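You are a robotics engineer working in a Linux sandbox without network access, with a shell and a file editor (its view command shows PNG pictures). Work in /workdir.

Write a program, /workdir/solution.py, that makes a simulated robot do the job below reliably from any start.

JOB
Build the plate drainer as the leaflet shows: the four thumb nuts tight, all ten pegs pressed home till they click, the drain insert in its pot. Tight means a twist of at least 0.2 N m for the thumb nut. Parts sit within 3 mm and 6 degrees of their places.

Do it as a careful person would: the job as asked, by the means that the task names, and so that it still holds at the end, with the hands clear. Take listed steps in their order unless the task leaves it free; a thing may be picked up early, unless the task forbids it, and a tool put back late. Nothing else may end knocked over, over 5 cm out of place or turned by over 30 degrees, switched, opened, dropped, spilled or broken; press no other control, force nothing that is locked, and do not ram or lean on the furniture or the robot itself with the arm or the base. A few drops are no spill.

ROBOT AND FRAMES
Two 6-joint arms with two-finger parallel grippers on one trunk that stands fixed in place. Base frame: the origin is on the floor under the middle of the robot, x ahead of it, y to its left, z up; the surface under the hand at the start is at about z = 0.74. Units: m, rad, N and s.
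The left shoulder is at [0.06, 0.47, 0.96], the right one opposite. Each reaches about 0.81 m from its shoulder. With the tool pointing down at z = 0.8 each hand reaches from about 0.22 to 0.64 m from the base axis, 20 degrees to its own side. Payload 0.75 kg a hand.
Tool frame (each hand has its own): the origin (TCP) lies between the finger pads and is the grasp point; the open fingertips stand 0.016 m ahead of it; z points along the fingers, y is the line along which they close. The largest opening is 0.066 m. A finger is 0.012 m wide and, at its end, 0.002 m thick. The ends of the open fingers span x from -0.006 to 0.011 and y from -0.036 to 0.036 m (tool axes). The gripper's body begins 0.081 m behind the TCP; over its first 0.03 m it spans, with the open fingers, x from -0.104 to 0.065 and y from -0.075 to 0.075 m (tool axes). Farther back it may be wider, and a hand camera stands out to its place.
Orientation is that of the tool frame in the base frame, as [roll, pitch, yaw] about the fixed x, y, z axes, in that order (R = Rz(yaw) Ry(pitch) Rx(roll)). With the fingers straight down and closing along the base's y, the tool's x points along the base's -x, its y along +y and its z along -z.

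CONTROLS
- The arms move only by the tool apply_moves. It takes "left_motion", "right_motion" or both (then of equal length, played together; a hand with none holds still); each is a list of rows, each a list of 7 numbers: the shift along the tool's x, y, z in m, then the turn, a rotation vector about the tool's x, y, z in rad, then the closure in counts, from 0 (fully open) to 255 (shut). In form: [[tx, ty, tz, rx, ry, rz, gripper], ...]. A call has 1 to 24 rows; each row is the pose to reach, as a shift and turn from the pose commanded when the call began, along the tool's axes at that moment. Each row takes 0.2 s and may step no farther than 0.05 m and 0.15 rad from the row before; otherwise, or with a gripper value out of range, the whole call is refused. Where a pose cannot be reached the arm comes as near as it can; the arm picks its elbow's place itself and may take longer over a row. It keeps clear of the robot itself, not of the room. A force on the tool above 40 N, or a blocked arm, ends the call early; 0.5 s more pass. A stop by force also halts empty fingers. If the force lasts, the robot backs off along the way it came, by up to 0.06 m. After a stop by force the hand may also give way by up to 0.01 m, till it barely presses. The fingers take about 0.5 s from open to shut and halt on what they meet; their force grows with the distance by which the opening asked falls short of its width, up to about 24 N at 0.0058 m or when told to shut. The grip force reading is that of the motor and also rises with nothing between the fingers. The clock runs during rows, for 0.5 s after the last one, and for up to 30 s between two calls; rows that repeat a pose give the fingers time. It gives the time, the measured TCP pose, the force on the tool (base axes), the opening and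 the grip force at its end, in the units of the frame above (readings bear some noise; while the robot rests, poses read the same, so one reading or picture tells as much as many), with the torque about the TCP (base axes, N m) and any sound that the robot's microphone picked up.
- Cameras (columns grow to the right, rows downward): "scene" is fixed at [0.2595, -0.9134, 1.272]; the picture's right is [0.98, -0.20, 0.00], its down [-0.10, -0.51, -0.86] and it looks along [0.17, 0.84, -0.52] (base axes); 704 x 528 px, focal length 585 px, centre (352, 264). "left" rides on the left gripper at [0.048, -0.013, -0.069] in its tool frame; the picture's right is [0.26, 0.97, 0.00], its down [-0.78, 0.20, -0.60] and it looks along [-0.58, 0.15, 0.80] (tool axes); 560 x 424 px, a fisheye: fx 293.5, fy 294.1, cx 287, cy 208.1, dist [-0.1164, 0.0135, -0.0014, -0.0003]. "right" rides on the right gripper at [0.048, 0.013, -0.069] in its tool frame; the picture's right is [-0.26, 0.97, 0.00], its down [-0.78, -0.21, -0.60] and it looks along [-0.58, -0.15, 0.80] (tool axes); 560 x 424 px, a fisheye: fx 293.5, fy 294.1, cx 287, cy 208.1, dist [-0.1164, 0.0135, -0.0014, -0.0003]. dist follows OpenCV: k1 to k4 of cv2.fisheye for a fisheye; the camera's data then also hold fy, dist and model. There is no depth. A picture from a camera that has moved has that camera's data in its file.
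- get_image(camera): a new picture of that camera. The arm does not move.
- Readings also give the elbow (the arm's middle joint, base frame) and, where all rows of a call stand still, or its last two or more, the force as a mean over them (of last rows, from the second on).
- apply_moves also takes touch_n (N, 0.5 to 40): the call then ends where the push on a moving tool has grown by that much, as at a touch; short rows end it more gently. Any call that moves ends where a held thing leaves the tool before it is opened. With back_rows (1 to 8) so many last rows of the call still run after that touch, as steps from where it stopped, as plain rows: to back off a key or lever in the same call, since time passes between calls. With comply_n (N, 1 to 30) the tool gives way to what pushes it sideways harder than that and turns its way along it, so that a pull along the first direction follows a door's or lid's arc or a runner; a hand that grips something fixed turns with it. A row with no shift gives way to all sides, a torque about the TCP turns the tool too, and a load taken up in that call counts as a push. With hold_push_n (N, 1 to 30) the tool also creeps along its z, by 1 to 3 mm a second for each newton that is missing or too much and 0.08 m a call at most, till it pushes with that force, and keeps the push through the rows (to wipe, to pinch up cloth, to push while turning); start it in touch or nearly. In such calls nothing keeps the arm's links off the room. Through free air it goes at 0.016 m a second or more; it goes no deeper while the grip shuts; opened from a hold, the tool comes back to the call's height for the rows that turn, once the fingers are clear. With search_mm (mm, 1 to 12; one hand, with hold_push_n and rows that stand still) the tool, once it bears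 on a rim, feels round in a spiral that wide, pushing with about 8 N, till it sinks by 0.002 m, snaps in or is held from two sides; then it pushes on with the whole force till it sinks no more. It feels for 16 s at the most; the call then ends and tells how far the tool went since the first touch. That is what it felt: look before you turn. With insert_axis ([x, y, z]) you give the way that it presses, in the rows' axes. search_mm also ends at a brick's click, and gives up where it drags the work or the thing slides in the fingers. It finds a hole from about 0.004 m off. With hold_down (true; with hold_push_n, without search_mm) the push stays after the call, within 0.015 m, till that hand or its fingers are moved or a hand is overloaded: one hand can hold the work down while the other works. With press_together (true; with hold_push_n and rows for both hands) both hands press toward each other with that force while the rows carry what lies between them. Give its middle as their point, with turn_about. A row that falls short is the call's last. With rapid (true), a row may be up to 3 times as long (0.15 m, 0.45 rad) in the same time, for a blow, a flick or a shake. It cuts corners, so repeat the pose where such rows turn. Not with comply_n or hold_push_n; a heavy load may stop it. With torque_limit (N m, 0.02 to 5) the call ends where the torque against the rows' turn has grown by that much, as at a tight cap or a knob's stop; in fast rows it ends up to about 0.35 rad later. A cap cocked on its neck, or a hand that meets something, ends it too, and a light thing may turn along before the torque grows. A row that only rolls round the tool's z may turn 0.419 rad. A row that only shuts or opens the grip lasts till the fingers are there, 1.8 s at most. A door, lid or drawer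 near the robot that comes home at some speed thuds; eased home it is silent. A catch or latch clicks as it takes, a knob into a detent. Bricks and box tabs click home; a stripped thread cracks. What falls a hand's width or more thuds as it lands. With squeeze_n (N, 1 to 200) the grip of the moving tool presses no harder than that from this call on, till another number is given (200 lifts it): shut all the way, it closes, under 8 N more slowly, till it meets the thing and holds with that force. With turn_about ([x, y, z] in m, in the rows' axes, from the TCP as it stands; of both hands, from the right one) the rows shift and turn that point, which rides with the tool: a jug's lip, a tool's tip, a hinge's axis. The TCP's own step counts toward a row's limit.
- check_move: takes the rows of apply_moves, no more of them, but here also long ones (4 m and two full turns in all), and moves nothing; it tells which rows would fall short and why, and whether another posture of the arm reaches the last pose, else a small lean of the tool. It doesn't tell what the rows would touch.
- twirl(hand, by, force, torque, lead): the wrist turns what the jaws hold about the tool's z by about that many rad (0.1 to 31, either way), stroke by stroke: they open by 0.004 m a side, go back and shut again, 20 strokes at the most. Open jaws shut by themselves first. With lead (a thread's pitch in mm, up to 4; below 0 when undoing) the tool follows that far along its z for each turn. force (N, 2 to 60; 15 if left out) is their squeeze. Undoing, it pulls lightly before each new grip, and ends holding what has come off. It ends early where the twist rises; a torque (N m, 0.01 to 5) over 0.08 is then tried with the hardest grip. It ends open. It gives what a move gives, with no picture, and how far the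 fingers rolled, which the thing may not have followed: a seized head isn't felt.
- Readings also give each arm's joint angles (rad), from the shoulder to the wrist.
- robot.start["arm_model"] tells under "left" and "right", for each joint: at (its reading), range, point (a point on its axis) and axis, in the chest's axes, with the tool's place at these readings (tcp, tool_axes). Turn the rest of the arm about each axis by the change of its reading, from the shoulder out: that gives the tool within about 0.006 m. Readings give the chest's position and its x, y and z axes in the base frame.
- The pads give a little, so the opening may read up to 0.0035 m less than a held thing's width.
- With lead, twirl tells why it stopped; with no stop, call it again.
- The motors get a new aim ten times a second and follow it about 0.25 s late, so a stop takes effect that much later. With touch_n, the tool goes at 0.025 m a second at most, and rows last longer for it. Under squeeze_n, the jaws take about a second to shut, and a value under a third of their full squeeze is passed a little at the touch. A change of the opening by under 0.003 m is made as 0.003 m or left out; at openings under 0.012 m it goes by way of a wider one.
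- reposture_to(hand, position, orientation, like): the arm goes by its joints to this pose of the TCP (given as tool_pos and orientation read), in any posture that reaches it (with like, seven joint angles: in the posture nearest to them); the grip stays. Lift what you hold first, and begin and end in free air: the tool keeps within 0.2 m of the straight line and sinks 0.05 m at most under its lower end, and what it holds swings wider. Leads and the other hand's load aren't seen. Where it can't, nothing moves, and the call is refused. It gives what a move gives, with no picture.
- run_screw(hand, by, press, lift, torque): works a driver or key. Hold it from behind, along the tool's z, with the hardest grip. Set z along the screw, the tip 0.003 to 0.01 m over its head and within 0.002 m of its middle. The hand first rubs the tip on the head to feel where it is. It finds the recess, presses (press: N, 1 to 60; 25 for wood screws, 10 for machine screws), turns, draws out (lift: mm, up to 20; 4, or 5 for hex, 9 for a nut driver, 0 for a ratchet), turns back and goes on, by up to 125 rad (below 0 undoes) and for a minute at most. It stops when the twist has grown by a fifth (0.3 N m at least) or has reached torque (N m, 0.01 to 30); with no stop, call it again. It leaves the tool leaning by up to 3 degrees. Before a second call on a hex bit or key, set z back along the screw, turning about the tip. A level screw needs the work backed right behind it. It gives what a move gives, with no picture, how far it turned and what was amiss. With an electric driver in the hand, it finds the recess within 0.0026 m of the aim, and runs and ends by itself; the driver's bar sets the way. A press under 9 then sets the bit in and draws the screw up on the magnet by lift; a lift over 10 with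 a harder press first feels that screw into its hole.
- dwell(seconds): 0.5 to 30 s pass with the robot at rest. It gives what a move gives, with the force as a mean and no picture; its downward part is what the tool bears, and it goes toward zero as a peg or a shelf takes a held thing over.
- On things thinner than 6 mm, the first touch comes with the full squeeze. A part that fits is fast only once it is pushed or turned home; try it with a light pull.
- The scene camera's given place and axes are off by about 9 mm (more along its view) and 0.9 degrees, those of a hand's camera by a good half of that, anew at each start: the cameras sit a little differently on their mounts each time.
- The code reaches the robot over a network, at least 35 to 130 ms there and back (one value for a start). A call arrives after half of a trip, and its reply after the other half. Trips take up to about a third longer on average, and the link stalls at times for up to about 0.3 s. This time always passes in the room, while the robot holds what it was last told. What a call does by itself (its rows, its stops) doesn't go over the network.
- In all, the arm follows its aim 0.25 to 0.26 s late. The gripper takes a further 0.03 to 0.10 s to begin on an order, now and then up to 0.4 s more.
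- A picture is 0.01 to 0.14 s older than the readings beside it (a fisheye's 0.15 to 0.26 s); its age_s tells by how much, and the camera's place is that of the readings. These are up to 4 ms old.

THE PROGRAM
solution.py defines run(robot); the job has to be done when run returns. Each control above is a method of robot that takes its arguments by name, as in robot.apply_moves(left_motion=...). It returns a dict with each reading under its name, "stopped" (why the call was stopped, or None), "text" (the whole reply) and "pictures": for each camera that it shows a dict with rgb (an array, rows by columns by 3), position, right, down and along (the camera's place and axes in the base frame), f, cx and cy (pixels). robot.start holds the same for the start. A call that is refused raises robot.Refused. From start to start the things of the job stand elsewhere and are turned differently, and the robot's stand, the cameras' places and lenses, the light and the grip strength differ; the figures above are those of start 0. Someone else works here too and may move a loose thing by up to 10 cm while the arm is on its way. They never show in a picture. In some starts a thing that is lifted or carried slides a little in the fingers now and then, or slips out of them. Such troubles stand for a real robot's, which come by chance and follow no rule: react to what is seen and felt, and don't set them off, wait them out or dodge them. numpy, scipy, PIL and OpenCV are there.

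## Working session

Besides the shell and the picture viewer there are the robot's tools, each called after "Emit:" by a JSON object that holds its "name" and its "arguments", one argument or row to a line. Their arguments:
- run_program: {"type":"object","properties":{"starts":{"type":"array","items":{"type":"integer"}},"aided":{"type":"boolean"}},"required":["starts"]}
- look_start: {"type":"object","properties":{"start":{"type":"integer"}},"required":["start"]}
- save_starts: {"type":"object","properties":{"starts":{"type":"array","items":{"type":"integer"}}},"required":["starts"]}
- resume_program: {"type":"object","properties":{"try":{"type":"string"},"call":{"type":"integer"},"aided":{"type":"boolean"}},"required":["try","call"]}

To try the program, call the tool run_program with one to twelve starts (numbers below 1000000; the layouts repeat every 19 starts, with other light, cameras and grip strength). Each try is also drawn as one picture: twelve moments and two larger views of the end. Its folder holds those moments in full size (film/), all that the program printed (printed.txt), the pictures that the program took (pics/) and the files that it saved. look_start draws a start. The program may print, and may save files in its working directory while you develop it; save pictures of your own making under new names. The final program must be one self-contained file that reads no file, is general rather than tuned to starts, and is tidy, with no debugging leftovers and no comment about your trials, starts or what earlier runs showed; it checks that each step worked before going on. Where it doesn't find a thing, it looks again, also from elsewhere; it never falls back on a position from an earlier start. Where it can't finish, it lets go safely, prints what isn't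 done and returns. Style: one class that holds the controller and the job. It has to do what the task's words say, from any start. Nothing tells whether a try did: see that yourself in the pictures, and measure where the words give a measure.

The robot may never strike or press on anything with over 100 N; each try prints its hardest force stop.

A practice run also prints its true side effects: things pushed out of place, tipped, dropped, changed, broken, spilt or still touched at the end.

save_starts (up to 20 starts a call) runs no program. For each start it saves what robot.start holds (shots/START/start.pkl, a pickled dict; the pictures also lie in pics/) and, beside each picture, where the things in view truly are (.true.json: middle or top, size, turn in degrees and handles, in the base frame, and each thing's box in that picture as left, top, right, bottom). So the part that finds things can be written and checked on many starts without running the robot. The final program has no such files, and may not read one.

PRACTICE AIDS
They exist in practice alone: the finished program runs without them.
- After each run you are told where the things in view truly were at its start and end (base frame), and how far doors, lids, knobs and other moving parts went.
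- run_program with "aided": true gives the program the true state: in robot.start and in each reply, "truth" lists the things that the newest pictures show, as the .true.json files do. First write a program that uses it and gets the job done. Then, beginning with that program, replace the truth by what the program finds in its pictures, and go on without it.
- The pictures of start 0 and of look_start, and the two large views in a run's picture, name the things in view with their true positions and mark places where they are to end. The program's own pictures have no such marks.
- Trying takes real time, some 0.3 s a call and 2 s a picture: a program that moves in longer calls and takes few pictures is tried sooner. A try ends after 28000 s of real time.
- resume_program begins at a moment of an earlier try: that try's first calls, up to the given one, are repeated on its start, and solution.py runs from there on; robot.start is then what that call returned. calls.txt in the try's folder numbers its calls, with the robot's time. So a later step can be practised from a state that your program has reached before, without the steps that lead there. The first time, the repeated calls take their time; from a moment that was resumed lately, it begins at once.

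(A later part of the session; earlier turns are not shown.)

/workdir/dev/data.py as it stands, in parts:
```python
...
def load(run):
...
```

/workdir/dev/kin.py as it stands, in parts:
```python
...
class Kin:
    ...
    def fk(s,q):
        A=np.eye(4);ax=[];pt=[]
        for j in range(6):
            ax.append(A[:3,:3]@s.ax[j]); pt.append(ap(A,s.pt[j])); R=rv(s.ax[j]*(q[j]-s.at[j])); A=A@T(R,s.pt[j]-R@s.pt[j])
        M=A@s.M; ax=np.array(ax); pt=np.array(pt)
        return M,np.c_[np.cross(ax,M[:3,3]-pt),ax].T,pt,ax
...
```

```bash
cd /workdir; cat dev/data.py dev/kin.py dev/lm.py dev/sheet.py; cat dev/ba0.py; cat shots/0/pics/*scene*.true.json | head -c 5000
```

```text
import sys,glob,os,json,pickle,numpy as np,cv2
sys.path.insert(0,'/workdir/dev')
from lib0 import *
np.set_printoptions(precision=2,suppress=True,linewidth=200)
def project(c,P):
    x,y,z=P[...,0],P[...,1],P[...,2]; r=np.hypot(x,y)+1e-12
    if 'dist' not in c: return np.stack([c['cx']+c['f']*x/z,c['cy']+c['f']*y/z],-1)
    t=np.arctan2(r,z); k=c['dist']; t2=t*t; d=t*(1+t2*(k[0]+t2*(k[1]+t2*(k[2]+t2*k[3]))))/r
    return np.stack([c['cx']+c['f']*d*x,c['cy']+c['fy']*d*y],-1)
def rays(c,uv):
    uv=np.asarray(uv,float); x=(uv[...,0]-c['cx'])/c['f']; y=(uv[...,1]-c['cy'])/c.get('fy',c['f']); d=np.hypot(x,y)+1e-12
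    if 'dist' in c:
        k=c['dist']; t=d.copy()
        for _ in range(12): t2=t*t; t=np.minimum(d/(1+t2*(k[0]+t2*(k[1]+t2*(k[2]+t2*k[3])))),1.6)
    else: t=np.arctan(d)
    return np.stack([np.sin(t)*x/d,np.sin(t)*y/d,np.cos(t)],-1)
def campose(c):
    R=np.array([c['right'],c['down'],c['along']]).T; u,_,v=np.linalg.svd(R); return T(u@v,c['position'])
def load(run):
    L=pickle.load(open(f'/workdir/runs/{run}/log.pkl','rb'))
    fs=sorted([f for f in glob.glob(f'/workdir/runs/{run}/pics/*.png') if not os.path.basename(f).startswith('000')],key=lambda f:int(os.path.basename(f).split('_')[0]))
    out=[];last=L[0][1];i=0
    for name,e in L[1:]:
        if 'time_s' in e['r']: last=e['r']
        if name=='get_image':
            f=fs[i];i+=1;h=e['kw']['camera'];c=json.load(open(f[:-4]+'.json'))
            d=dict(f=f,h=h,c=c,C=campose(c),n=e['n'],id=int(os.path.basename(f).split('_')[0]),truth=e['r'].get('truth'))
            if h!='scene': d.update(tool=T(Rot.from_euler('xyz',last[h+'_orientation']).as_matrix(),last[h+'_tool_pos']),q=np.delete(last[h+'_joint angles'],2),w=last[h+'_grip_width'],cmd=e['cmd'][h])
            out.append(d)
    return L[0][1],out
def rgb(d): return cv2.imread(d['f'])[...,::-1].copy()
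def ap(M,P): return P@M[:3,:3].T+M[:3,3]
from data import *
class Kin:
    def __init__(s,m):
        k=[0,1,3,4,5,6]; s.at=np.array(m['at'])[k]; s.pt=np.array(m['point'])[k]+[0,0,.96]; s.ax=np.array(m['axis'])[k]; s.ax/=np.linalg.norm(s.ax,axis=1)[:,None]
        u,_,v=np.linalg.svd(np.array(m['tool_axes']).T); s.M=T(u@v,np.array(m['tcp'])+[0,0,.96]); s.rng=np.array(m['range'])[k]
    def fk(s,q):
        A=np.eye(4);ax=[];pt=[]
        for j in range(6):
            ax.append(A[:3,:3]@s.ax[j]); pt.append(ap(A,s.pt[j])); R=rv(s.ax[j]*(q[j]-s.at[j])); A=A@T(R,s.pt[j]-R@s.pt[j])
        M=A@s.M; ax=np.array(ax); pt=np.array(pt)
        return M,np.c_[np.cross(ax,M[:3,3]-pt),ax].T,pt,ax
    def ik(s,G,q):
        q=np.array(q,float)
        for _ in range(30):
            M,J,_,_=s.fk(q); e=np.r_[G[:3,3]-M[:3,3],lg(G[:3,:3]@M[:3,:3].T)]
            if np.abs(e).max()<1e-6: break
            q+=np.linalg.solve(J.T@J+1e-6*np.eye(6),J.T@e)
        return q
    def grav(s,q):
        M,J,pt,ax=s.fk(q); com=[(pt[1]+pt[2])/2,(pt[2]+pt[4])/2,pt[4]*.6+M[:3,3]*.4]; m=[.8,.7,.75]; first=[1,2,5]
        return np.array([sum(mm*9.81*np.dot(ax[j],np.cross(c-pt[j],[0,0,-1])) for c,mm,f in zip(com,m,first) if j<=f) for j in range(6)])
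from data import *
from scipy.optimize import least_squares
from scipy.spatial import cKDTree
def holes(im):
    R=im[...,0].astype(np.float32); bg=cv2.medianBlur(im,31).astype(np.float32)
    wood=(bg[...,0]>1.45*bg[...,2])&(bg[...,0]>40)
    m=((R<0.6*bg[...,0])&wood).astype(np.uint8)
    n,l,s,c=cv2.connectedComponentsWithStats(m)
    return np.array([c[i] for i in range(1,n) if 5<s[i,4]<900 and s[i,4]>0.6*s[i,2]*s[i,3] and max(s[i,2],s[i,3])<2.2*min(s[i,2],s[i,3])]).reshape(-1,2)
def greens(im):
    f=im.astype(np.float32); m=((f[...,1]>1.08*f[...,0]+3)&(f[...,1]>1.03*f[...,2])).astype(np.uint8)
    cs,_=cv2.findContours(m,cv2.RETR_EXTERNAL,cv2.CHAIN_APPROX_NONE); o=[]
    for c in cs:
        M=cv2.moments(c)
        if 15<M['m00']<3000 and M['m00']>0.9*cv2.contourArea(cv2.convexHull(c)): o.append((M['m10']/M['m00'],M['m01']/M['m00']))
    return np.array(o).reshape(-1,2)
def marks(tr):
    H=[];G=[]
    for t in tr:
        c=np.array(t['centre']);a=np.radians(t['yaw']);u=np.array([np.cos(a),np.sin(a),0])
        if t['name']=='peg rail' and t['tilt']==0: H+=[c+u*s+[0,0,.009] for s in (-.105,-.07,-.035,0,.035,.07,.105)]
        if t['name']=='short bearer' and t['tilt']==0: H+=[c+u*s+[0,0,.008] for s in (-.05,.05)]
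        if t['name']=='thumb nut': G.append(c)
        if t['name']=='plate peg': G+=[c+[0,0,.034],c+[.05,0,.034]]
    return np.array(H),np.array(G)
if __name__=='__main__':
    from sheet import sheet
    st,D=load('004_start0'); H,G=marks(st['truth']); o=[]
    for d in D:
        if d['id'] in (3,6,37,45,87,108):
            im=rgb(d); a,b=holes(im),greens(im); Ci=inv(d['C'])
            for p in np.r_[a,b]: cv2.drawMarker(im,tuple(np.round(p).astype(int)),(255,255,0),cv2.MARKER_CROSS,5)
            for p in project(d['c'],ap(Ci,np.r_[H,G])): cv2.circle(im,tuple(np.round(p).astype(int)),2,(0,255,255),-1)
            o.append(im)
    sheet(o)
import sys,glob,os
from PIL import Image, ImageDraw
def sheet(files,out='/workdir/v/s.png',cols=3,scale=1.,crop=None,gamma=None):
    ims=[]
    for f in files:
        im=Image.open(f).convert('RGB') if isinstance(f,str) else Image.fromarray(f)
        if crop: im=im.crop(crop)
        if gamma: im=im.point(lambda v:255*(v/255)**gamma)
        im=im.resize((int(im.width*scale),int(im.height*scale)),Image.BICUBIC if scale>1 else Image.LANCZOS)
        if isinstance(f,str): ImageDraw.Draw(im).text((3,3),os.path.basename(f)[:-4],fill='yellow',font_size=14)
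        ims.append(im)
    w=max(i.width for i in ims);h=max(i.height for i in ims)
    W=Image.new('RGB',(w*cols,h*((len(ims)+cols-1)//cols)))
    for i,im in enumerate(ims): W.paste(im,(i%cols*w,i//cols*h))
    W.save(out)
if __name__=='__main__':
    import argparse; a=argparse.ArgumentParser(); a.add_argument('run'); a.add_argument('n',nargs='*',type=int); a.add_argument('-c',type=int,default=3); a.add_argument('-s',type=float,default=1); a.add_argument('-o',default='s'); a.add_argument('--crop',type=lambda s:tuple(map(int,s.split(',')))); a.add_argument('-g',type=float)
    a=a.parse_args(); fs=sorted(glob.glob(f'/workdir/runs/{a.run}/pics/*.png'),key=lambda f:int(os.path.basename(f).split('_')[0]))
    if a.n: fs=[f for f in fs if int(os.path.basename(f).split('_')[0]) in a.n]
    sheet(fs,f'/workdir/v/{a.o}.png',a.c,a.s,a.crop,a.g)
from lm import *
def ex(v): return T(rv(v[3:6]),v[:3])
def ba(run,h,show=True):
    st,D=load(run); D=[d for d in D if d['h']==h and d['w']>.06]; tr=st['truth']
    objs=[t for t in tr if (t['name'] in('peg rail','short bearer') and t['tilt']==0) or t['name']=='thumb nut']
    pegs=[t for t in tr if t['name']=='plate peg']
    for d in D: im=rgb(d); d['H']=holes(im); d['G']=greens(im)
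    # g: pitch, rail stud, bearer stud, peg z, row2 dx, row2 dy
    def marks(g,o):
        H=[];G=[]
        for t,e in zip(objs,o.reshape(-1,3)):
            c=np.array(t['centre'])+[e[0],e[1],0];a=np.radians(t['yaw'])+e[2];u=np.array([np.cos(a),np.sin(a),0])
            if t['name']=='peg rail': H+=[c+u*s+[0,0,.009] for s in (-g[1],-2*g[0],-g[0],0,g[0],2*g[0],g[1])]
            if t['name']=='short bearer': H+=[c+u*s+[0,0,.008] for s in (-g[2],g[2])]
            if t['name']=='thumb nut': G.append(c)
        for t in pegs: c=np.array(t['centre']);G+=[c+[0,0,g[3]],c+[g[4],g[5],g[3]]]
        return np.array(H),np.array(G)
    g0=np.array([.032,.105,.048,.034,.05,0]); no=len(objs)*3
    def unpack(x): return x[:6],x[6:12],x[12:12+no],x[12+no:].reshape(-1,6)
    def cam(d,c,e): return T(np.eye(3),d['tool'][:3,3])@ex(e)@T(np.eye(3),-d['tool'][:3,3])@d['tool']@ex(c)@inv(d['tool'])@d['C']
    x=np.r_[g0,np.zeros(6+no+6*len(D))]
    for gate,se in ((22,.02),(14,.05),(9,.2),(5,1),(3,2),(2.5,2)):
        g,c,o,E=unpack(x); H,G=marks(g,o); A=[]
        for d,e in zip(D,E):
            Ci=inv(cam(d,c,e)); a=[];P=np.r_[H,G]; uv=project(d['c'],ap(Ci,P))
            for det,off,n in ((d['H'],0,len(H)),(d['G'],len(H),len(G))):
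                if len(det):
                    dd,ii=cKDTree(uv[off:off+n]).query(det); a+=[(i+off,*p) for i,p,k in zip(ii,det,dd) if k<gate]
            A.append(np.array(a).reshape(-1,3))
        def res(x):
            g,c,o,E=unpack(x); P=np.concatenate(marks(g,o)); r=[]
            for d,e,a in zip(D,E,A):
                v=(project(d['c'],ap(inv(cam(d,c,e)),P[a[:,0].astype(int)]))-a[:,1:]).ravel()/.5; s=gate/1.5
                r.append(np.sign(v)*s*np.sqrt(np.log1p((v/s)**2)))
            return np.concatenate(r+[(g-g0)/.003,c/np.r_[[.01]*3,[.1]*3],o/np.tile([.0003,.0003,.005],len(objs)),(E/np.r_[[.005]*3,[.02]*3]/se).ravel()])
        s=least_squares(res,x,x_scale=.01,max_nfev=8); x=s.x
    g,c,o,E=unpack(x); print(run,h,'geom',g*1e3,'tool err',c[:3]*1e3,np.degrees(c[3:]),'rms',np.sqrt(np.mean(s.fun[:2*sum(map(len,A))]**2))*.5)
    out=[]
    for d,e,a in zip(D,E,A):
        d['Ct']=cam(d,c,e); d['na']=len(a)
        if len(a)>=7:
            out.append(d)
            if show: print('  ',d['id'],len(a),d['q'],e[:3]*1e3,np.degrees(e[3:]))
    return st,out
if __name__=='__main__':
    O={}
    for run in ['004_start0','004_start1','004_start13','004_start16']:
        for h in SH: O[run,h]=ba(run,h,run=='004_start0')
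    pickle.dump(O,open('ba0.pkl','wb'))
{"time_s": 0.0, "things": [{"name": "drainer base", "centre": [0.523, -0.039, 0.764], "size": [0.335, 0.17, 0.049], "yaw": -96.0, "tilt": 0, "foot_top_z": [0.74, 0.789], "box": [350, 202, 473, 315]}, {"name": "short bearer", "centre": [0.327, -0.031, 0.748], "size": [0.128, 0.026, 0.016], "yaw": 66.0, "tilt": 0, "foot_top_z": [0.74, 0.756], "box": [275, 243, 311, 289]}, {"name": "peg rail", "centre": [0.477, 0.285, 0.759], "size": [0.24, 0.028, 0.018], "yaw": -2.0, "tilt": 0, "foot_top_z": [0.75, 0.768], "box": [291, 175, 399, 193]}, {"name": "short bearer", "centre": [0.554, 0.216, 0.758], "size": [0.128, 0.026, 0.016], "yaw": -2.0, "tilt": 0, "foot_top_z": [0.75, 0.766], "box": [356, 187, 417, 201]}, {"name": "peg rail", "centre": [0.52, 0.363, 0.759], "size": [0.24, 0.028, 0.018], "yaw": 11.0, "tilt": 0, "foot_top_z": [0.75, 0.768], "box": [307, 158, 406, 180]}, {"name": "cutlery pot", "centre": [0.312, -0.386, 0.786], "size": [0.056, 0.056, 0.08], "yaw": 99.0, "tilt": 18, "foot_top_z": [0.738, 0.834], "box": [278, 346, 344, 426]}, {"name": "drain insert", "centre": [0.354, -0.294, 0.8], "size": [0.049, 0.049, 0.1], "yaw": 57.0, "tilt": 0, "foot_top_z": [0.75, 0.85], "box": [320, 294, 352, 368]}, {"name": "thumb nut", "centre": [0.447, -0.513, 0.747], "size": [0.025, 0.025, 0.014], "yaw": -42.0, "tilt": 0, "foot_top_z": [0.74, 0.754], "box": [439, 462, 464, 488]}, {"name": "thumb nut", "centre": [0.337, -0.21, 0.747], "size": [0.025, 0.025, 0.014], "yaw": -84.0, "tilt": 0, "foot_top_z": [0.74, 0.754], "box": [304, 316, 323, 331]}, {"name": "thumb nut", "centre": [0.608, -0.245, 0.751], "size": [0.025, 0.025, 0.014], "yaw": -2.0, "tilt": 43, "foot_top_z": [0.737, 0.764], "box": [484, 311, 503, 322]}, {"name": "thumb nut", "centre":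 [0.396, -0.486, 0.747], "size": [0.025, 0.025, 0.014], "yaw": 95.0, "tilt": 0, "foot_top_z": [0.74, 0.754], "box": [388, 450, 412, 475]}, {"name": "plate peg", "centre": [0.425, -0.279, 0.792], "size": [0.012, 0.012, 0.085], "yaw": -90.0, "tilt": 0, "foot_top_z": [0.75, 0.835], "box": [378, 294, 388, 339]}, {"name": "plate peg", "centre": [0.425, -0.317, 0.792], "size": [0.012, 0.012, 0.085], "yaw": -90.0, "tilt": 0, "foot_top_z": [0.75, 0.835], "box": [385, 309, 395, 357]}, {"name": "plate peg", "centre": [0.425, -0.355, 0.792], "size": [0.012, 0.012, 0.085], "yaw": -90.0, "tilt": 0, "foot_top_z": [0.75, 0.835], "box": [392, 327, 403, 375]}, {"name": "plate peg", "centre": [0.425, -0.393, 0.792], "size": [0.012, 0.012, 0.085], "yaw": -90.0, "tilt": 0, "foot_top_z": [0.75, 0.835], "box": [399, 346, 411, 396]}, {"name": "plate peg", "centre": [0.425, -0.431, 0.792], "size": [0.012, 0.012, 0.085], "yaw": -90.0, "tilt": 0, "foot_top_z": [0.75, 0.835], "box": [408, 366, 421, 418]}]}
```

View /workdir/start0/pics/000_scene.png

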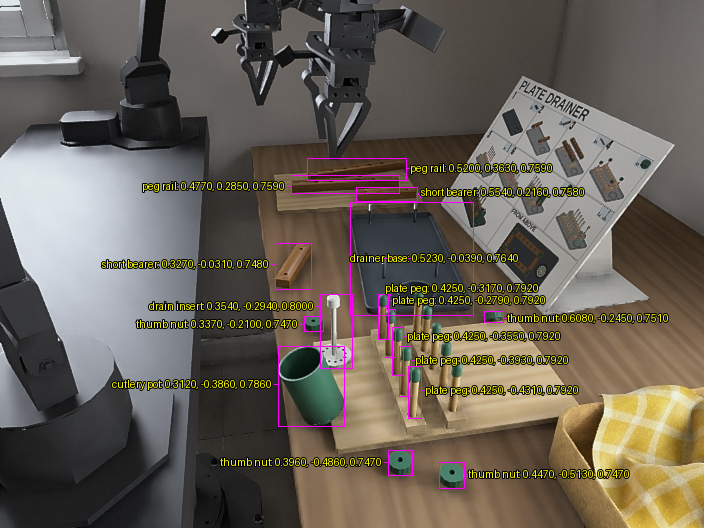

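```bash
cd /workdir; cat > dev/fit0.py <<'E'
from kin import *
from scipy.optimize import least_squares
def ex(v): return T(rv(v[3:6]),v[:3])
O=pickle.load(open('/workdir/dev/ba0.pkl','rb')); out={}
for (run,h),(st,D) in O.items():
    K=Kin(st['arm_model'][h]); mount=inv(D[0]['tool'])@D[0]['C']; S=T(np.eye(3),SH[h])
    def model(x,q): return S@ex(x[12:18])@inv(S)@K.fk(q+x[6:12])[0]@ex(x[:6])
    sig=np.r_[[.01]*3,[.1]*3,[.02]*6,[.003]*3,[.005]*3]
    def res(x):
        r=[]
        for d in D:
            M=model(x,d['q'])@mount; E=inv(M)@d['Ct']; r+=list(E[:3,3]/.0005)+list(lg(E[:3,:3])/.003)
        return np.r_[r,x/sig]
    s=least_squares(res,np.zeros(18),x_scale=.01,loss='soft_l1'); x=s.x
    print(run,h,len(D),'tw',x[:3]*1e3,np.degrees(x[3:6]),'dq',np.degrees(x[6:12]),'sh',x[12:15]*1e3,np.degrees(x[15:]),'rms %.2f'%np.sqrt(np.mean(s.fun[:-18]**2)),'roll range',np.ptp([d['q'][5] for d in D]).round(2))
    out[run,h]=(x,mount)
pickle.dump(out,open('/workdir/dev/fit0.pkl','wb'))
E
cd dev; python3 fit0.py; python3 - <<'E'
import pickle
s=pickle.load(open('/workdir/shots/0/start.pkl','rb')); print(s['text']); print(s.keys()); print(s['arm_model']['left'])
E
```

```text
004_start0 left 17 tw [ 6.88  3.75 -1.19] [-0.23  0.16 -2.12] dq [ 0.38  0.03 -0.06 -1.11  0.26  0.08] sh [ 1.24 -0.5  -0.26] [-0.02  0.18 -0.02] rms 0.99 roll range 4.06
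004_start0 right 17 tw [ 0.77  2.55 -7.51] [-0.18 -0.42 -2.5 ] dq [-0.96 -0.02 -0.16  3.    1.44 -0.09] sh [ 4.15 -2.24  0.12] [ 0.06 -0.   -0.05] rms 1.09 roll range 3.0
004_start1 left 12 tw [-1.02  0.67 -8.58] [0.02 0.11 2.03] dq [-0.44 -0.07  0.43  0.1  -2.05 -0.08] sh [-5.55 -4.15  0.52] [ 0.29 -0.    0.03] rms 2.12 roll range 4.06
004_start1 right 14 tw [-8.89 -4.58  3.62] [-0.17 -0.02  2.  ] dq [ 0.04 -0.9   0.66  0.74 -1.1   0.08] sh [-0.05 -0.14 -1.24] [-0.26  0.49  0.  ] rms 0.98 roll range 4.06
004_start13 left 15 tw [-1.23  5.85 -6.89] [ 0.46 -0.57  0.68] dq [ 0.1  -0.19 -0.31  0.12 -0.87 -0.03] sh [-3.61  0.04  1.19] [ 0.12  0.33 -0.01] rms 1.00 roll range 3.08
004_start13 right 11 tw [-7.17 -2.53 12.97] [0.32 0.6  3.43] dq [ 0.28 -0.06  0.44 -0.81 -0.54  0.12] sh [ 0.31  0.03 -0.7 ] [ 0.08 -0.03  0.02] rms 1.07 roll range 4.05
004_start16 left 11 tw [ -3.81  -5.96 -40.85] [-3.1   0.5   2.82] dq [-2.39  8.1  -6.87 -3.95 -1.02 -0.1 ] sh [-43.88 -11.33   0.74] [-1.2   0.08  0.07] rms 11.14 roll range 3.07
004_start16 right 16 tw [ 3.08 -1.75  0.09] [-0.97 -0.13  4.63] dq [-0.69 -0.45  0.08  1.95  2.19  0.15] sh [ 6.65 -1.12  0.1 ] [ 0.16  0.31 -0.04] rms 1.22 roll range 4.05
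time_s: 0.0
left_tool_pos: [0.2895, 0.0146, 1.0403]
left_orientation: [3.13, -0.005, 3.141]
left_wrist_force: [1.1, -1.1, 1.0]
left_ft_torque: [0.01, 0.01, 0.03]
left_grip_width: 0.0659
left_grasp_force: 0.0
left_joint angles: [1.105, 0.609, 0.0, 0.733, 0.0, 1.813, 1.103]
left_elbow: [0.1589, 0.273, 1.172]
right_tool_pos: [0.3587, -0.2799, 1.0581]
right_orientation: [-3.135, -0.007, -3.14]
right_wrist_force: [-0.2, -1.0, -0.5]
right_ft_torque: [-0.03, -0.01, -0.01]
right_grip_width: 0.0659
right_grasp_force: 0.1
right_joint angles: [0.567, -0.01, 0.0, 1.592, -0.002, 1.573, 0.565]
right_elbow: [0.1071, -0.44, 1.261]
chest position: [0.0001, -0.0001, 0.9599]
chest axes: [[1.0, 0.0, 0.0], [0.0, 1.0, 0.0], [0.0, 0.0, 1.0]]
dict_keys(['stopped', 'text', 'time_s', 'left_tool_pos', 'left_orientation', 'left_wrist_force', 'left_ft_torque', 'left_grip_width', 'left_grasp_force', 'left_joint angles', 'left_elbow', 'right_tool_pos', 'right_orientation', 'right_wrist_force', 'right_ft_torque', 'right_grip_width', 'right_grasp_force', 'right_joint angles', 'right_elbow', 'chest position', 'chest axes', 'pictures', 'arm_model'])
{'at': [1.10444, 0.60929, 0.0, 0.73286, 0.0, 1.81322, 1.10305], 'range': [[-3.05433, 3.05433], [-1.81514, 1.22173], [0.0, 0.0], [0.03491, 3.10669], [-3.05433, 3.05433], [-1.8326, 2.19911], [-3.05433, 3.05433]], 'point': [[0.06, 0.47, -0.0481], [0.06, 0.47, 0.0], [0.06, 0.47, 0.0], [0.1592, 0.273, 0.2119], [0.2467, 0.099, 0.2572], [0.2905, 0.012, 0.2799], [0.2899, 0.0133, 0.1751]], 'axis': [[0.0, 0.0, -1.0], [0.8932, 0.4496, 0.0], [0.0, 0.0, 0.0], [0.8932, 0.4496, 0.0], [-0.4379, 0.87, -0.2265], [0.8932, 0.4496, 0.0], [0.0062, -0.0125, 0.9999]], 'slides': [False, False, False, False, False, False, False], 'tcp': [0.2894, 0.0145, 0.0802], 'tool_axes': [[-1.0, 0.0006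, 0.0055], [0.0006, 0.9999, 0.0125], [-0.0055, 0.0125, -0.9999]]}
```

```bash
cd /workdir; cat > dev/truth.py <<'E'
import json,glob,numpy as np
def truth(s):
    seen={}
    for f in sorted(glob.glob(f'/workdir/shots/{s%19}/pics/*.true.json')):
        for t in json.load(open(f))['things']: seen[t['name'],tuple(t['centre'])]=t
    return list(seen.values())
if __name__=='__main__':
    for s in range(19):
        tr=truth(s); f=lambda n:' '.join('(%d,%d,%d%s)'%(t['centre'][0]*1e3,t['centre'][1]*1e3,t['yaw'],' T%d'%t['tilt'] if t['tilt'] else '') for t in tr if t['name']==n)
        print(s,'B',f('drainer base'),'b',f('short bearer'),'r',f('peg rail'),'\n    n',f('thumb nut'),'P',f('cutlery pot'),'I',f('drain insert'),'peg',f('plate peg').split()[0])
E
python3 dev/truth.py
```

```text
0 B (523,-39,-96) b (327,-31,66) (554,216,-2) r (477,285,-2) (520,363,11) 
    n (447,-513,-42) (337,-210,-84) (608,-245,-2 T43) (396,-486,95) P (312,-386,99 T18) I (354,-294,57) peg (425,-279,-90)
1 B (474,-11,-91) b (297,88,-96) (349,238,-23) r (431,314,-4) (468,458,133 T4) 
    n (273,-342,93 T57) (596,-110,17) (513,-222,5) (515,-357,-89) P (335,-159,166) I (314,-439,-164) peg (375,-229,-90)
2 B (527,-49,-93) b (358,129,150 T8) (637,239,-164 T8) r (470,270,8) (493,359,-167) 
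    n (339,-87,-23) (596,-422,-105) (318,-494,-117) (639,-401,11) P (457,-530,58) I (363,-256,128) peg (425,-279,-90)
3 B (496,75,-86) b (282,232,97) (509,335,179) r (447,379,1) (480,536,128 T4) 
    n (280,-16,151) (303,80,163) (331,-76,105) (580,-291,-61) P (573,-225,17) I (355,-408,48) peg (375,-179,-90)
4 B (542,-2,-93) b (338,-14,-106) (358,160,178) r (458,318,3) (414,402,-3) 
    n (575,-212,22) (299,-442,-141) (408,-181,-178) (365,-177,164) P (514,-465,90) I (371,-431,-54) peg (425,-229,-90)
5 B (520,-65,-93) b (318,121,-83 T7) (637,257,95 T90) r (461,254,3) (472,403,-67 T3) 
    n (380,-245,-155 T28) (511,-437,-144) (646,-180,-169) (399,-466,70 T33) P (670,-360,-62 T12) I (496,-504,54) peg (425,-279,-90)
6 B (522,-17,-88) b (344,207,-90) (656,253,13 T7) r (485,305,0) (544,441,-6) 
    n (311,-390,129) (310,-218,68) (303,-121,-123) (339,-282,-21) P (661,-342,23 T15) I (423,-465,161) peg (425,-229,-90)
7 B (534,-34,-91) b (339,7,137) (551,203,-11) r (485,282,-11) (549,413,113 T4) 
    n (304,-284,81) (293,-365,138) (649,-322,2 T48) (593,-243,-9 T21) P (354,-526,93) I (452,-506,30) peg (425,-279,-90)
8 B (536,-49,-92) b (343,47,133) (610,296,6) r (494,246,-1) (478,376,178) 
    n (394,-195,81) (527,-490,-99) (557,-404,-159) (605,-247,-102 T49) P (458,-523,-108) I (725,-394,103 T100) peg (425,-279,-90)
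9 B (512,10,-81) b (367,271,-178) (555,257,3) r (472,318,3) (532,442,-17 T8) 
    n (609,-229,-137) (333,-423,37) (349,-473,-146) (305,-356,10) P (514,-458,-9) I (360,-179,0) peg (425,-229,-90)
10 B (520,0,-90) b (329,115,-124) (651,288,7 T7) r (476,315,8) (549,409,-174) 
    n (558,-195,85 T24) (538,-288,-21) (306,-317,23) (354,-443,104) P (415,-443,87) I (670,-306,107 T14) peg (425,-229,-90)
11 B (570,0,-90) b (413,117,-95) (599,270,6) r (513,326,6) (442,446,-10 T8) 
    n (355,-216,58) (642,-230,43) (346,-24,-70) (702,-331,-80 T90) P (393,-135,-143) I (442,-453,24) peg (475,-229,-90)
12 B (534,44,-97) b (465,293,-157) (635,360,-81) r (481,384,2) (447,542,112 T3) 
    n (323,-10,-88) (307,-233,-132) (394,-86,141) (305,-328,-55) P (624,-214,-84) I (444,-406,-164) peg (425,-179,-90)
13 B (463,-13,-94) b (306,195,68) (386,434,-151 T24) r (425,297,4) (420,362,4) 
    n (355,-434,-122) (266,-293,28) (271,-118,19) (474,-425,155) P (540,-271,106) I (618,-358,-56 T15) peg (375,-229,-90)
14 B (582,67,-92) b (419,121,-68) (629,313,-2) r (552,382,-2) (604,472,168) 
    n (436,-122,-23) (684,-243,173) (684,-138,169) (359,-344,-170) P (590,-178,-40) I (673,-317,-56) peg (475,-179,-90)
15 B (533,-45,-104) b (372,201,-25) (585,201,-165) r (485,263,-2) (426,369,-161 T10) 
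    n (305,-41,51) (320,-434,150 T23) (325,-179,13) (525,-292,2) P (634,-406,116) I (453,-487,-5) peg (425,-279,-90)
16 B (518,-48,-87) b (508,413,25) (388,66,97) r (475,271,-5) (481,336,-5) 
    n (327,-76,-63) (559,-336,142) (600,-243,77 T90) (505,-473,121) P (369,-225,18) I (302,-448,-56) peg (430,-280,-91)
17 B (513,51,-88) b (520,397,3) (369,129,-110) r (479,354,3) (508,494,0) 
    n (305,-112,34) (512,-402,93) (637,-74,-101) (422,-427,178) P (583,-179,-73) I (308,-366,-120) peg (425,-179,-90)
18 B (545,-38,-88) b (445,391,-14 T10) (324,128,-100 T13) r (486,265,4) (485,313,-178) 
    n (317,-159,-148) (334,-213,-128) (335,-416,-80) (411,-490,127) P (301,-320,0 T12) I (632,-336,75) peg (425,-279,-90)
```

```bash
cd /workdir; cat > dev/ctl.py <<'E'
from kin import *
import os
def ex(v): return T(rv(v[3:6]),v[:3])
def tr(*p): return T(np.eye(3),p)
HALF=np.array([3,21,9.5,4,5.5,3])*1e-3; MID=np.array([0,24,3.5,0,2.5,0])*1e-3
FIT=pickle.load(open('/workdir/dev/fit0.pkl','rb'))
class C:
    def __init__(s,robot,start):
        s.r=robot; s.last=robot.start; s.log=[('start',{k:v for k,v in robot.start.items() if k!='pictures'})]; s.n=0
        am=pickle.load(open(f'/workdir/runs/004_start{start}/log.pkl','rb'))[0][1]['arm_model']
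        s.K={h:Kin(am[h]) for h in SH}; s.x={h:FIT[f'004_start{start}',h][0] for h in SH}
        s.cmd={h:s.read(h) for h in SH}; s.g={h:0 for h in SH}; s.truth=robot.start.get('truth') or []
        s.dir={h:np.zeros(6) for h in SH}; s.bias={h:np.zeros(6) for h in SH}; s.aim={h:s.pose(h) for h in SH}; s.known={}
    def q(s,h): return np.delete(s.last[h+'_joint angles'],2)
    def read(s,h): return T(Rot.from_euler('xyz',s.last[h+'_orientation']).as_matrix(),s.last[h+'_tool_pos'])
    def qx(s,h): return s.K[h].ik(s.read(h),s.q(h))
    def P(s,h): S=tr(*SH[h]); return S@ex(s.x[h][12:18])@inv(S)
    def dq(s,h): return s.x[h][6:12]+np.r_[0,0,0,0,0,-s.x[h][5]]
    def pose(s,h): return s.P(h)@s.K[h].fk(s.qx(h)+s.dq(h))[0]
    def ik(s,h,G,q): return s.K[h].ik(inv(s.P(h))@G,q+s.dq(h))-s.dq(h)
    def call(s,name,**kw):
        r=getattr(s.r,name)(**kw); s.n+=1
        if 'time_s' in r: s.last=r
        if r.get('truth'): s.truth=r['truth']
        s.log.append((name,dict(n=s.n,kw=kw,cmd={h:s.cmd[h].copy() for h in SH},r={k:v for k,v in r.items() if k!='pictures'})))
        return r
    def path(s,a,goals,step,turn):
        out=[]
        for b in goals:
            w=lg(a[:3,:3].T@b[:3,:3]); d=b[:3,3]-a[:3,3]
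            n=max(1,int(np.ceil(max(np.linalg.norm(d)/step,np.linalg.norm(w)/turn))))
            out+=[T(a[:3,:3]@rv(w*k/n),a[:3,3]+d*k/n) for k in range(1,n+1)]; a=b
        return out
    def send(s,h,P,**kw):
        Q=[];a=s.cmd[h]
        Q=s.path(a,P,.049,.148)
        for i in range(0,len(Q),24):
            c0=s.cmd[h]; rows=[[*map(float,D[:3,3]),*map(float,lg(D[:3,:3])),int(s.g[h])] for D in (inv(c0)@M for M in Q[i:i+24])]
            s.cmd[h]=Q[i:i+24][-1]; r=s.call('apply_moves',**{h+'_motion':rows},**kw)
            if r['stopped'] or 'short' in r['text']: print('  !',r['stopped'],extra(r)); s.cmd[h]=s.read(h); break
        return r
    def go(s,h,goals,step=.04,turn=.12,hold=0,**kw):
        goals=goals if isinstance(goals,list) else [goals]; q=s.qx(h); P=[]; q0=q.copy(); d=s.dir[h]; ref=q.copy()
        for G in s.path(s.pose(h),goals,step,turn):
            q=s.ik(h,G,q); m=np.abs(q-ref)>.0008; d=np.where(m,np.sign(q-ref),d); ref=np.where(m,q,ref)
            P.append(s.K[h].fk(q-(MID-HALF*d+s.bias[h]))[0])
        r=s.send(h,P+[P[-1]]*hold,**kw); s.dir[h]=d; s.aim[h]=goals[-1]
        if not r['stopped'] and not kw:
            q1=s.qx(h); lag=q1-s.K[h].ik(s.cmd[h],q1); s.bias[h]=np.clip(lag-(MID-HALF*d),-.02,.02)
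        return r
    def settle(s,h,G,tol=.0006,n=4):
        for i in range(n):
            s.go(h,G,hold=1); e=s.pose(h)[:3,3]-G[:3,3]
            if np.linalg.norm(e)<tol: break
        return e*1e3,i+1
    def grip(s,h,g,**kw): s.g[h]=g; return s.send(h,[s.cmd[h]],**kw)
    def img(s,c):
        p=s.call('get_image',camera=c)['pictures'][c]
    def near(s,name,p):
        L=[t for t in s.truth if t['name']==name]; return min(L,key=lambda t:np.linalg.norm(np.array(t['centre'])[:2]-np.array(p)[:2])) if L else None
    def save(s): pickle.dump(s.log,open('log.pkl','wb'))
    def mark(s,tag):
        pickle.dump((s.cmd,s.g,s.dir,s.bias,s.known,s.last),open(f'/workdir/dev/mark_{tag}.pkl','wb')); print('mark',tag,'call',s.n)
    def back(s,tag): s.cmd,s.g,s.dir,s.bias,s.known,s.last=pickle.load(open(f'/workdir/dev/mark_{tag}.pkl','rb'))
def extra(r):
    skip=('left_','right_','chest','time_s','truth','left joints','right joints')
    return ' | '.join(l for l in r['text'].split('\n') if not l.startswith(skip))[:500]
def axes(t):
    a=np.radians(t['yaw']); u=np.array([np.cos(a),np.sin(a),0]); return np.array(t['centre']),u,np.array([-u[1],u[0],0])
def up(M,dz): return tr(0,0,dz)@M
def Ry(a): return T(rv([0,a,0]),[0,0,0])
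def Rz(a): return T(rv([0,0,a]),[0,0,0])
E
cat > solution.py <<'E'
import sys; sys.path.insert(0,'/workdir/dev')
from ctl import *
from truth import truth
def run(robot):
    b=C(robot,13); TR=truth(13); f=lambda n:[t for t in TR if t['name']==n]
    try: job(b,f)
    finally: b.save()
def job(b,f):
    c,u,v=axes(f('drainer base')[0]); h='left'; ang=lambda d:np.arctan2(d[1],d[0])
    def bar(t,name,goal,gyaw,pyaw,tilt,half):
        p=np.array(t['centre']); G=T(ori(pyaw,tilt),p+[0,0,.008])
        b.g[h]=30; b.go(h,[up(G,.12),up(G,.05)],hold=1); b.img(h); print('settle',b.settle(h,up(G,.025))); b.go(h,G,step=.01,hold=1); print('at',(b.pose(h)[:3,3]-G[:3,3])*1e3); b.img(h)
        r=b.grip(h,255); print('grip',r[h+'_grip_width'],r[h+'_grasp_force']); b.img(h); b.go(h,up(G,.07),hold=1); b.img(h)
        t=b.near(name,p); print('held',t['centre'],t['yaw'],t['tilt'],b.pose(h)[:3,3]*1e3)
        G=T(ori(gyaw,tilt),[goal[0],goal[1],.789+half+.008+.03]); b.go(h,[up(G,.02),G],hold=1); b.img(h)
        G=up(G,-.024)
        for i in range(3):
            e=b.settle(h,G); b.img(h); t=b.near(name,goal); d=np.array(t['centre'])-[goal[0],goal[1],.789+half+.005]; dy=(np.radians(t['yaw'])-gyaw+np.pi/2)%np.pi-np.pi/2
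            print('over',e,d*1e3,np.degrees(dy),t['tilt'])
            if np.abs(d[:2]).max()<.0008 and abs(dy)<.009: break
            G=T(rv([0,0,-dy])@G[:3,:3],b.pose(h)[:3,3]-d)
        for k in range(1,9):
            A=up(G,-.006*k); r=b.go(h,A,step=.003,hold=2,touch_n=20); e=(b.pose(h)[:3,3]-A[:3,3])*1e3; print('  down',k,e,r[h+'_mean force'] if h+'_mean force' in r else r[h+'_wrist_force'],extra(r))
            if k==3: b.img(h)
            if e[2]>5 or r['stopped']: break
        b.img(h); t=b.near(name,goal); print('placed',t['centre'],t['yaw'],t['tilt'],goal)
        b.go(h,b.pose(h)); b.grip(h,60); b.go(h,up(b.pose(h),.09),hold=1); b.img(h); t=b.near(name,goal); print('left',t['centre'],t['yaw'],t['tilt'])
    B=sorted(f('short bearer'),key=lambda t:t['tilt']); R=sorted(f('peg rail'),key=lambda t:t['centre'][1])
    b.go('right',T(ori(0),[.35,-.4,1.0]))
    bar(B[0],'short bearer',c-.14*u,ang(v),np.radians(B[0]['yaw']-180),0,.008)
    b.mark('a')
E
```

```text
(no output)
```

Emit:
{"name": "run_program", "arguments": {
  "starts": [13],
  "aided": true
}}

```text
start 13: the program ran to its end; ended at 33 s after 31 calls; force stops 0; side effects: none; picture: runs/006_start13/film.png
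truly, at the start (base frame, m): drainer base middle [0.463, -0.013, 0.764], turned -94.0 degrees; short bearer middle [0.306, 0.195, 0.758], turned 68.0 degrees; peg rail middle [0.425, 0.297, 0.759], turned 4.0 degrees; short bearer middle [0.386, 0.434, 0.753], turned -151.0 degrees; peg rail middle [0.42, 0.362, 0.759], turned 4.0 degrees; cutlery pot middle [0.54, -0.271, 0.79], turned 106.0 degrees; drain insert middle [0.618, -0.358, 0.794], turned -56.0 degrees; thumb nut middle [0.355, -0.434, 0.747], turned -122.0 degrees; thumb nut middle [0.266, -0.293, 0.747], turned 28.0 degrees; thumb nut middle [0.271, -0.118, 0.747], turned 19.0 degrees; thumb nut middle [0.474, -0.425, 0.747], turned 155.0 degrees; plate peg middle [0.375, -0.229, 0.792], turned -90.0 degrees; plate peg middle [0.375, -0.267, 0.792], turned -90.0 degrees; plate peg middle [0.375, -0.305, 0.792], turned -90.0 degrees; plate peg middle [0.375, -0.343, 0.792], turned -90.0 degrees; plate peg middle [0.375, -0.381, 0.792], turned -90.0 degrees
truly, at the end (base frame, m): drainer base middle [0.463, -0.013, 0.764], turned -94.0 degrees; short bearer middle [0.471, 0.102, 0.754], turned 179.0 degrees; peg rail middle [0.426, 0.297, 0.759], turned 5.0 degrees; short bearer middle [0.386, 0.434, 0.753], turned -151.0 degrees; peg rail middle [0.42, 0.362, 0.759], turned 5.0 degrees; cutlery pot middle [0.54, -0.271, 0.79], turned 106.0 degrees; drain insert middle [0.618, -0.358, 0.794], turned -56.0 degrees; thumb nut middle [0.355, -0.434, 0.747], turned -122.0 degrees; thumb nut middle [0.266, -0.293, 0.747], turned 28.0 degrees; thumb nut middle [0.271, -0.118, 0.747], turned 19.0 degrees; thumb nut middle [0.474, -0.425, 0.747], turned 155.0 degrees; plate peg middle [0.375, -0.229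, 0.792], turned -90.0 degrees; plate peg middle [0.375, -0.267, 0.792], turned -90.0 degrees; plate peg middle [0.375, -0.305, 0.792], turned -90.0 degrees; plate peg middle [0.375, -0.343, 0.792], turned -90.0 degrees; plate peg middle [0.375, -0.381, 0.792], turned -90.0 degrees
settle (array([-1.06,  0.64,  0.66]), 4)
at [ 1.62 -0.31  1.39]
grip 0.025 25.5
held [0.305, 0.194, 0.829] 68.0 0 [305.57 194.16 838.65]
over (array([-0.63, -2.13,  2.83]), 4) [ 0.23 -1.66  3.  ] 0.0 1
over (array([-0.17, -0.08,  0.09]), 3) [-0.77  0.34  0.  ] 0.0 1
  down 1 [ 0.64 -0.07  1.39] [0.28, -0.82, 4.33] 
  down 2 [ 1.84 -0.98  7.22] [1.17, 0.02, 13.12] 
placed [0.474, 0.126, 0.797] 176.0 1 [0.47 0.13 0.76]
left [0.471, 0.102, 0.754] 179.0 180
mark a call 31
```

```bash
cd /workdir; ls runs/006_start13/pics | grep png | tr '\n' ' '; python3 dev/sheet.py 006_start13 -c 4 -s 0.8 -g 0.7
```

```text
000_left.png 000_right.png 000_scene.png 004_left.png 011_left.png 013_left.png 015_left.png 018_left.png 023_left.png 028_left.png 031_left.png 036_left.png 
```

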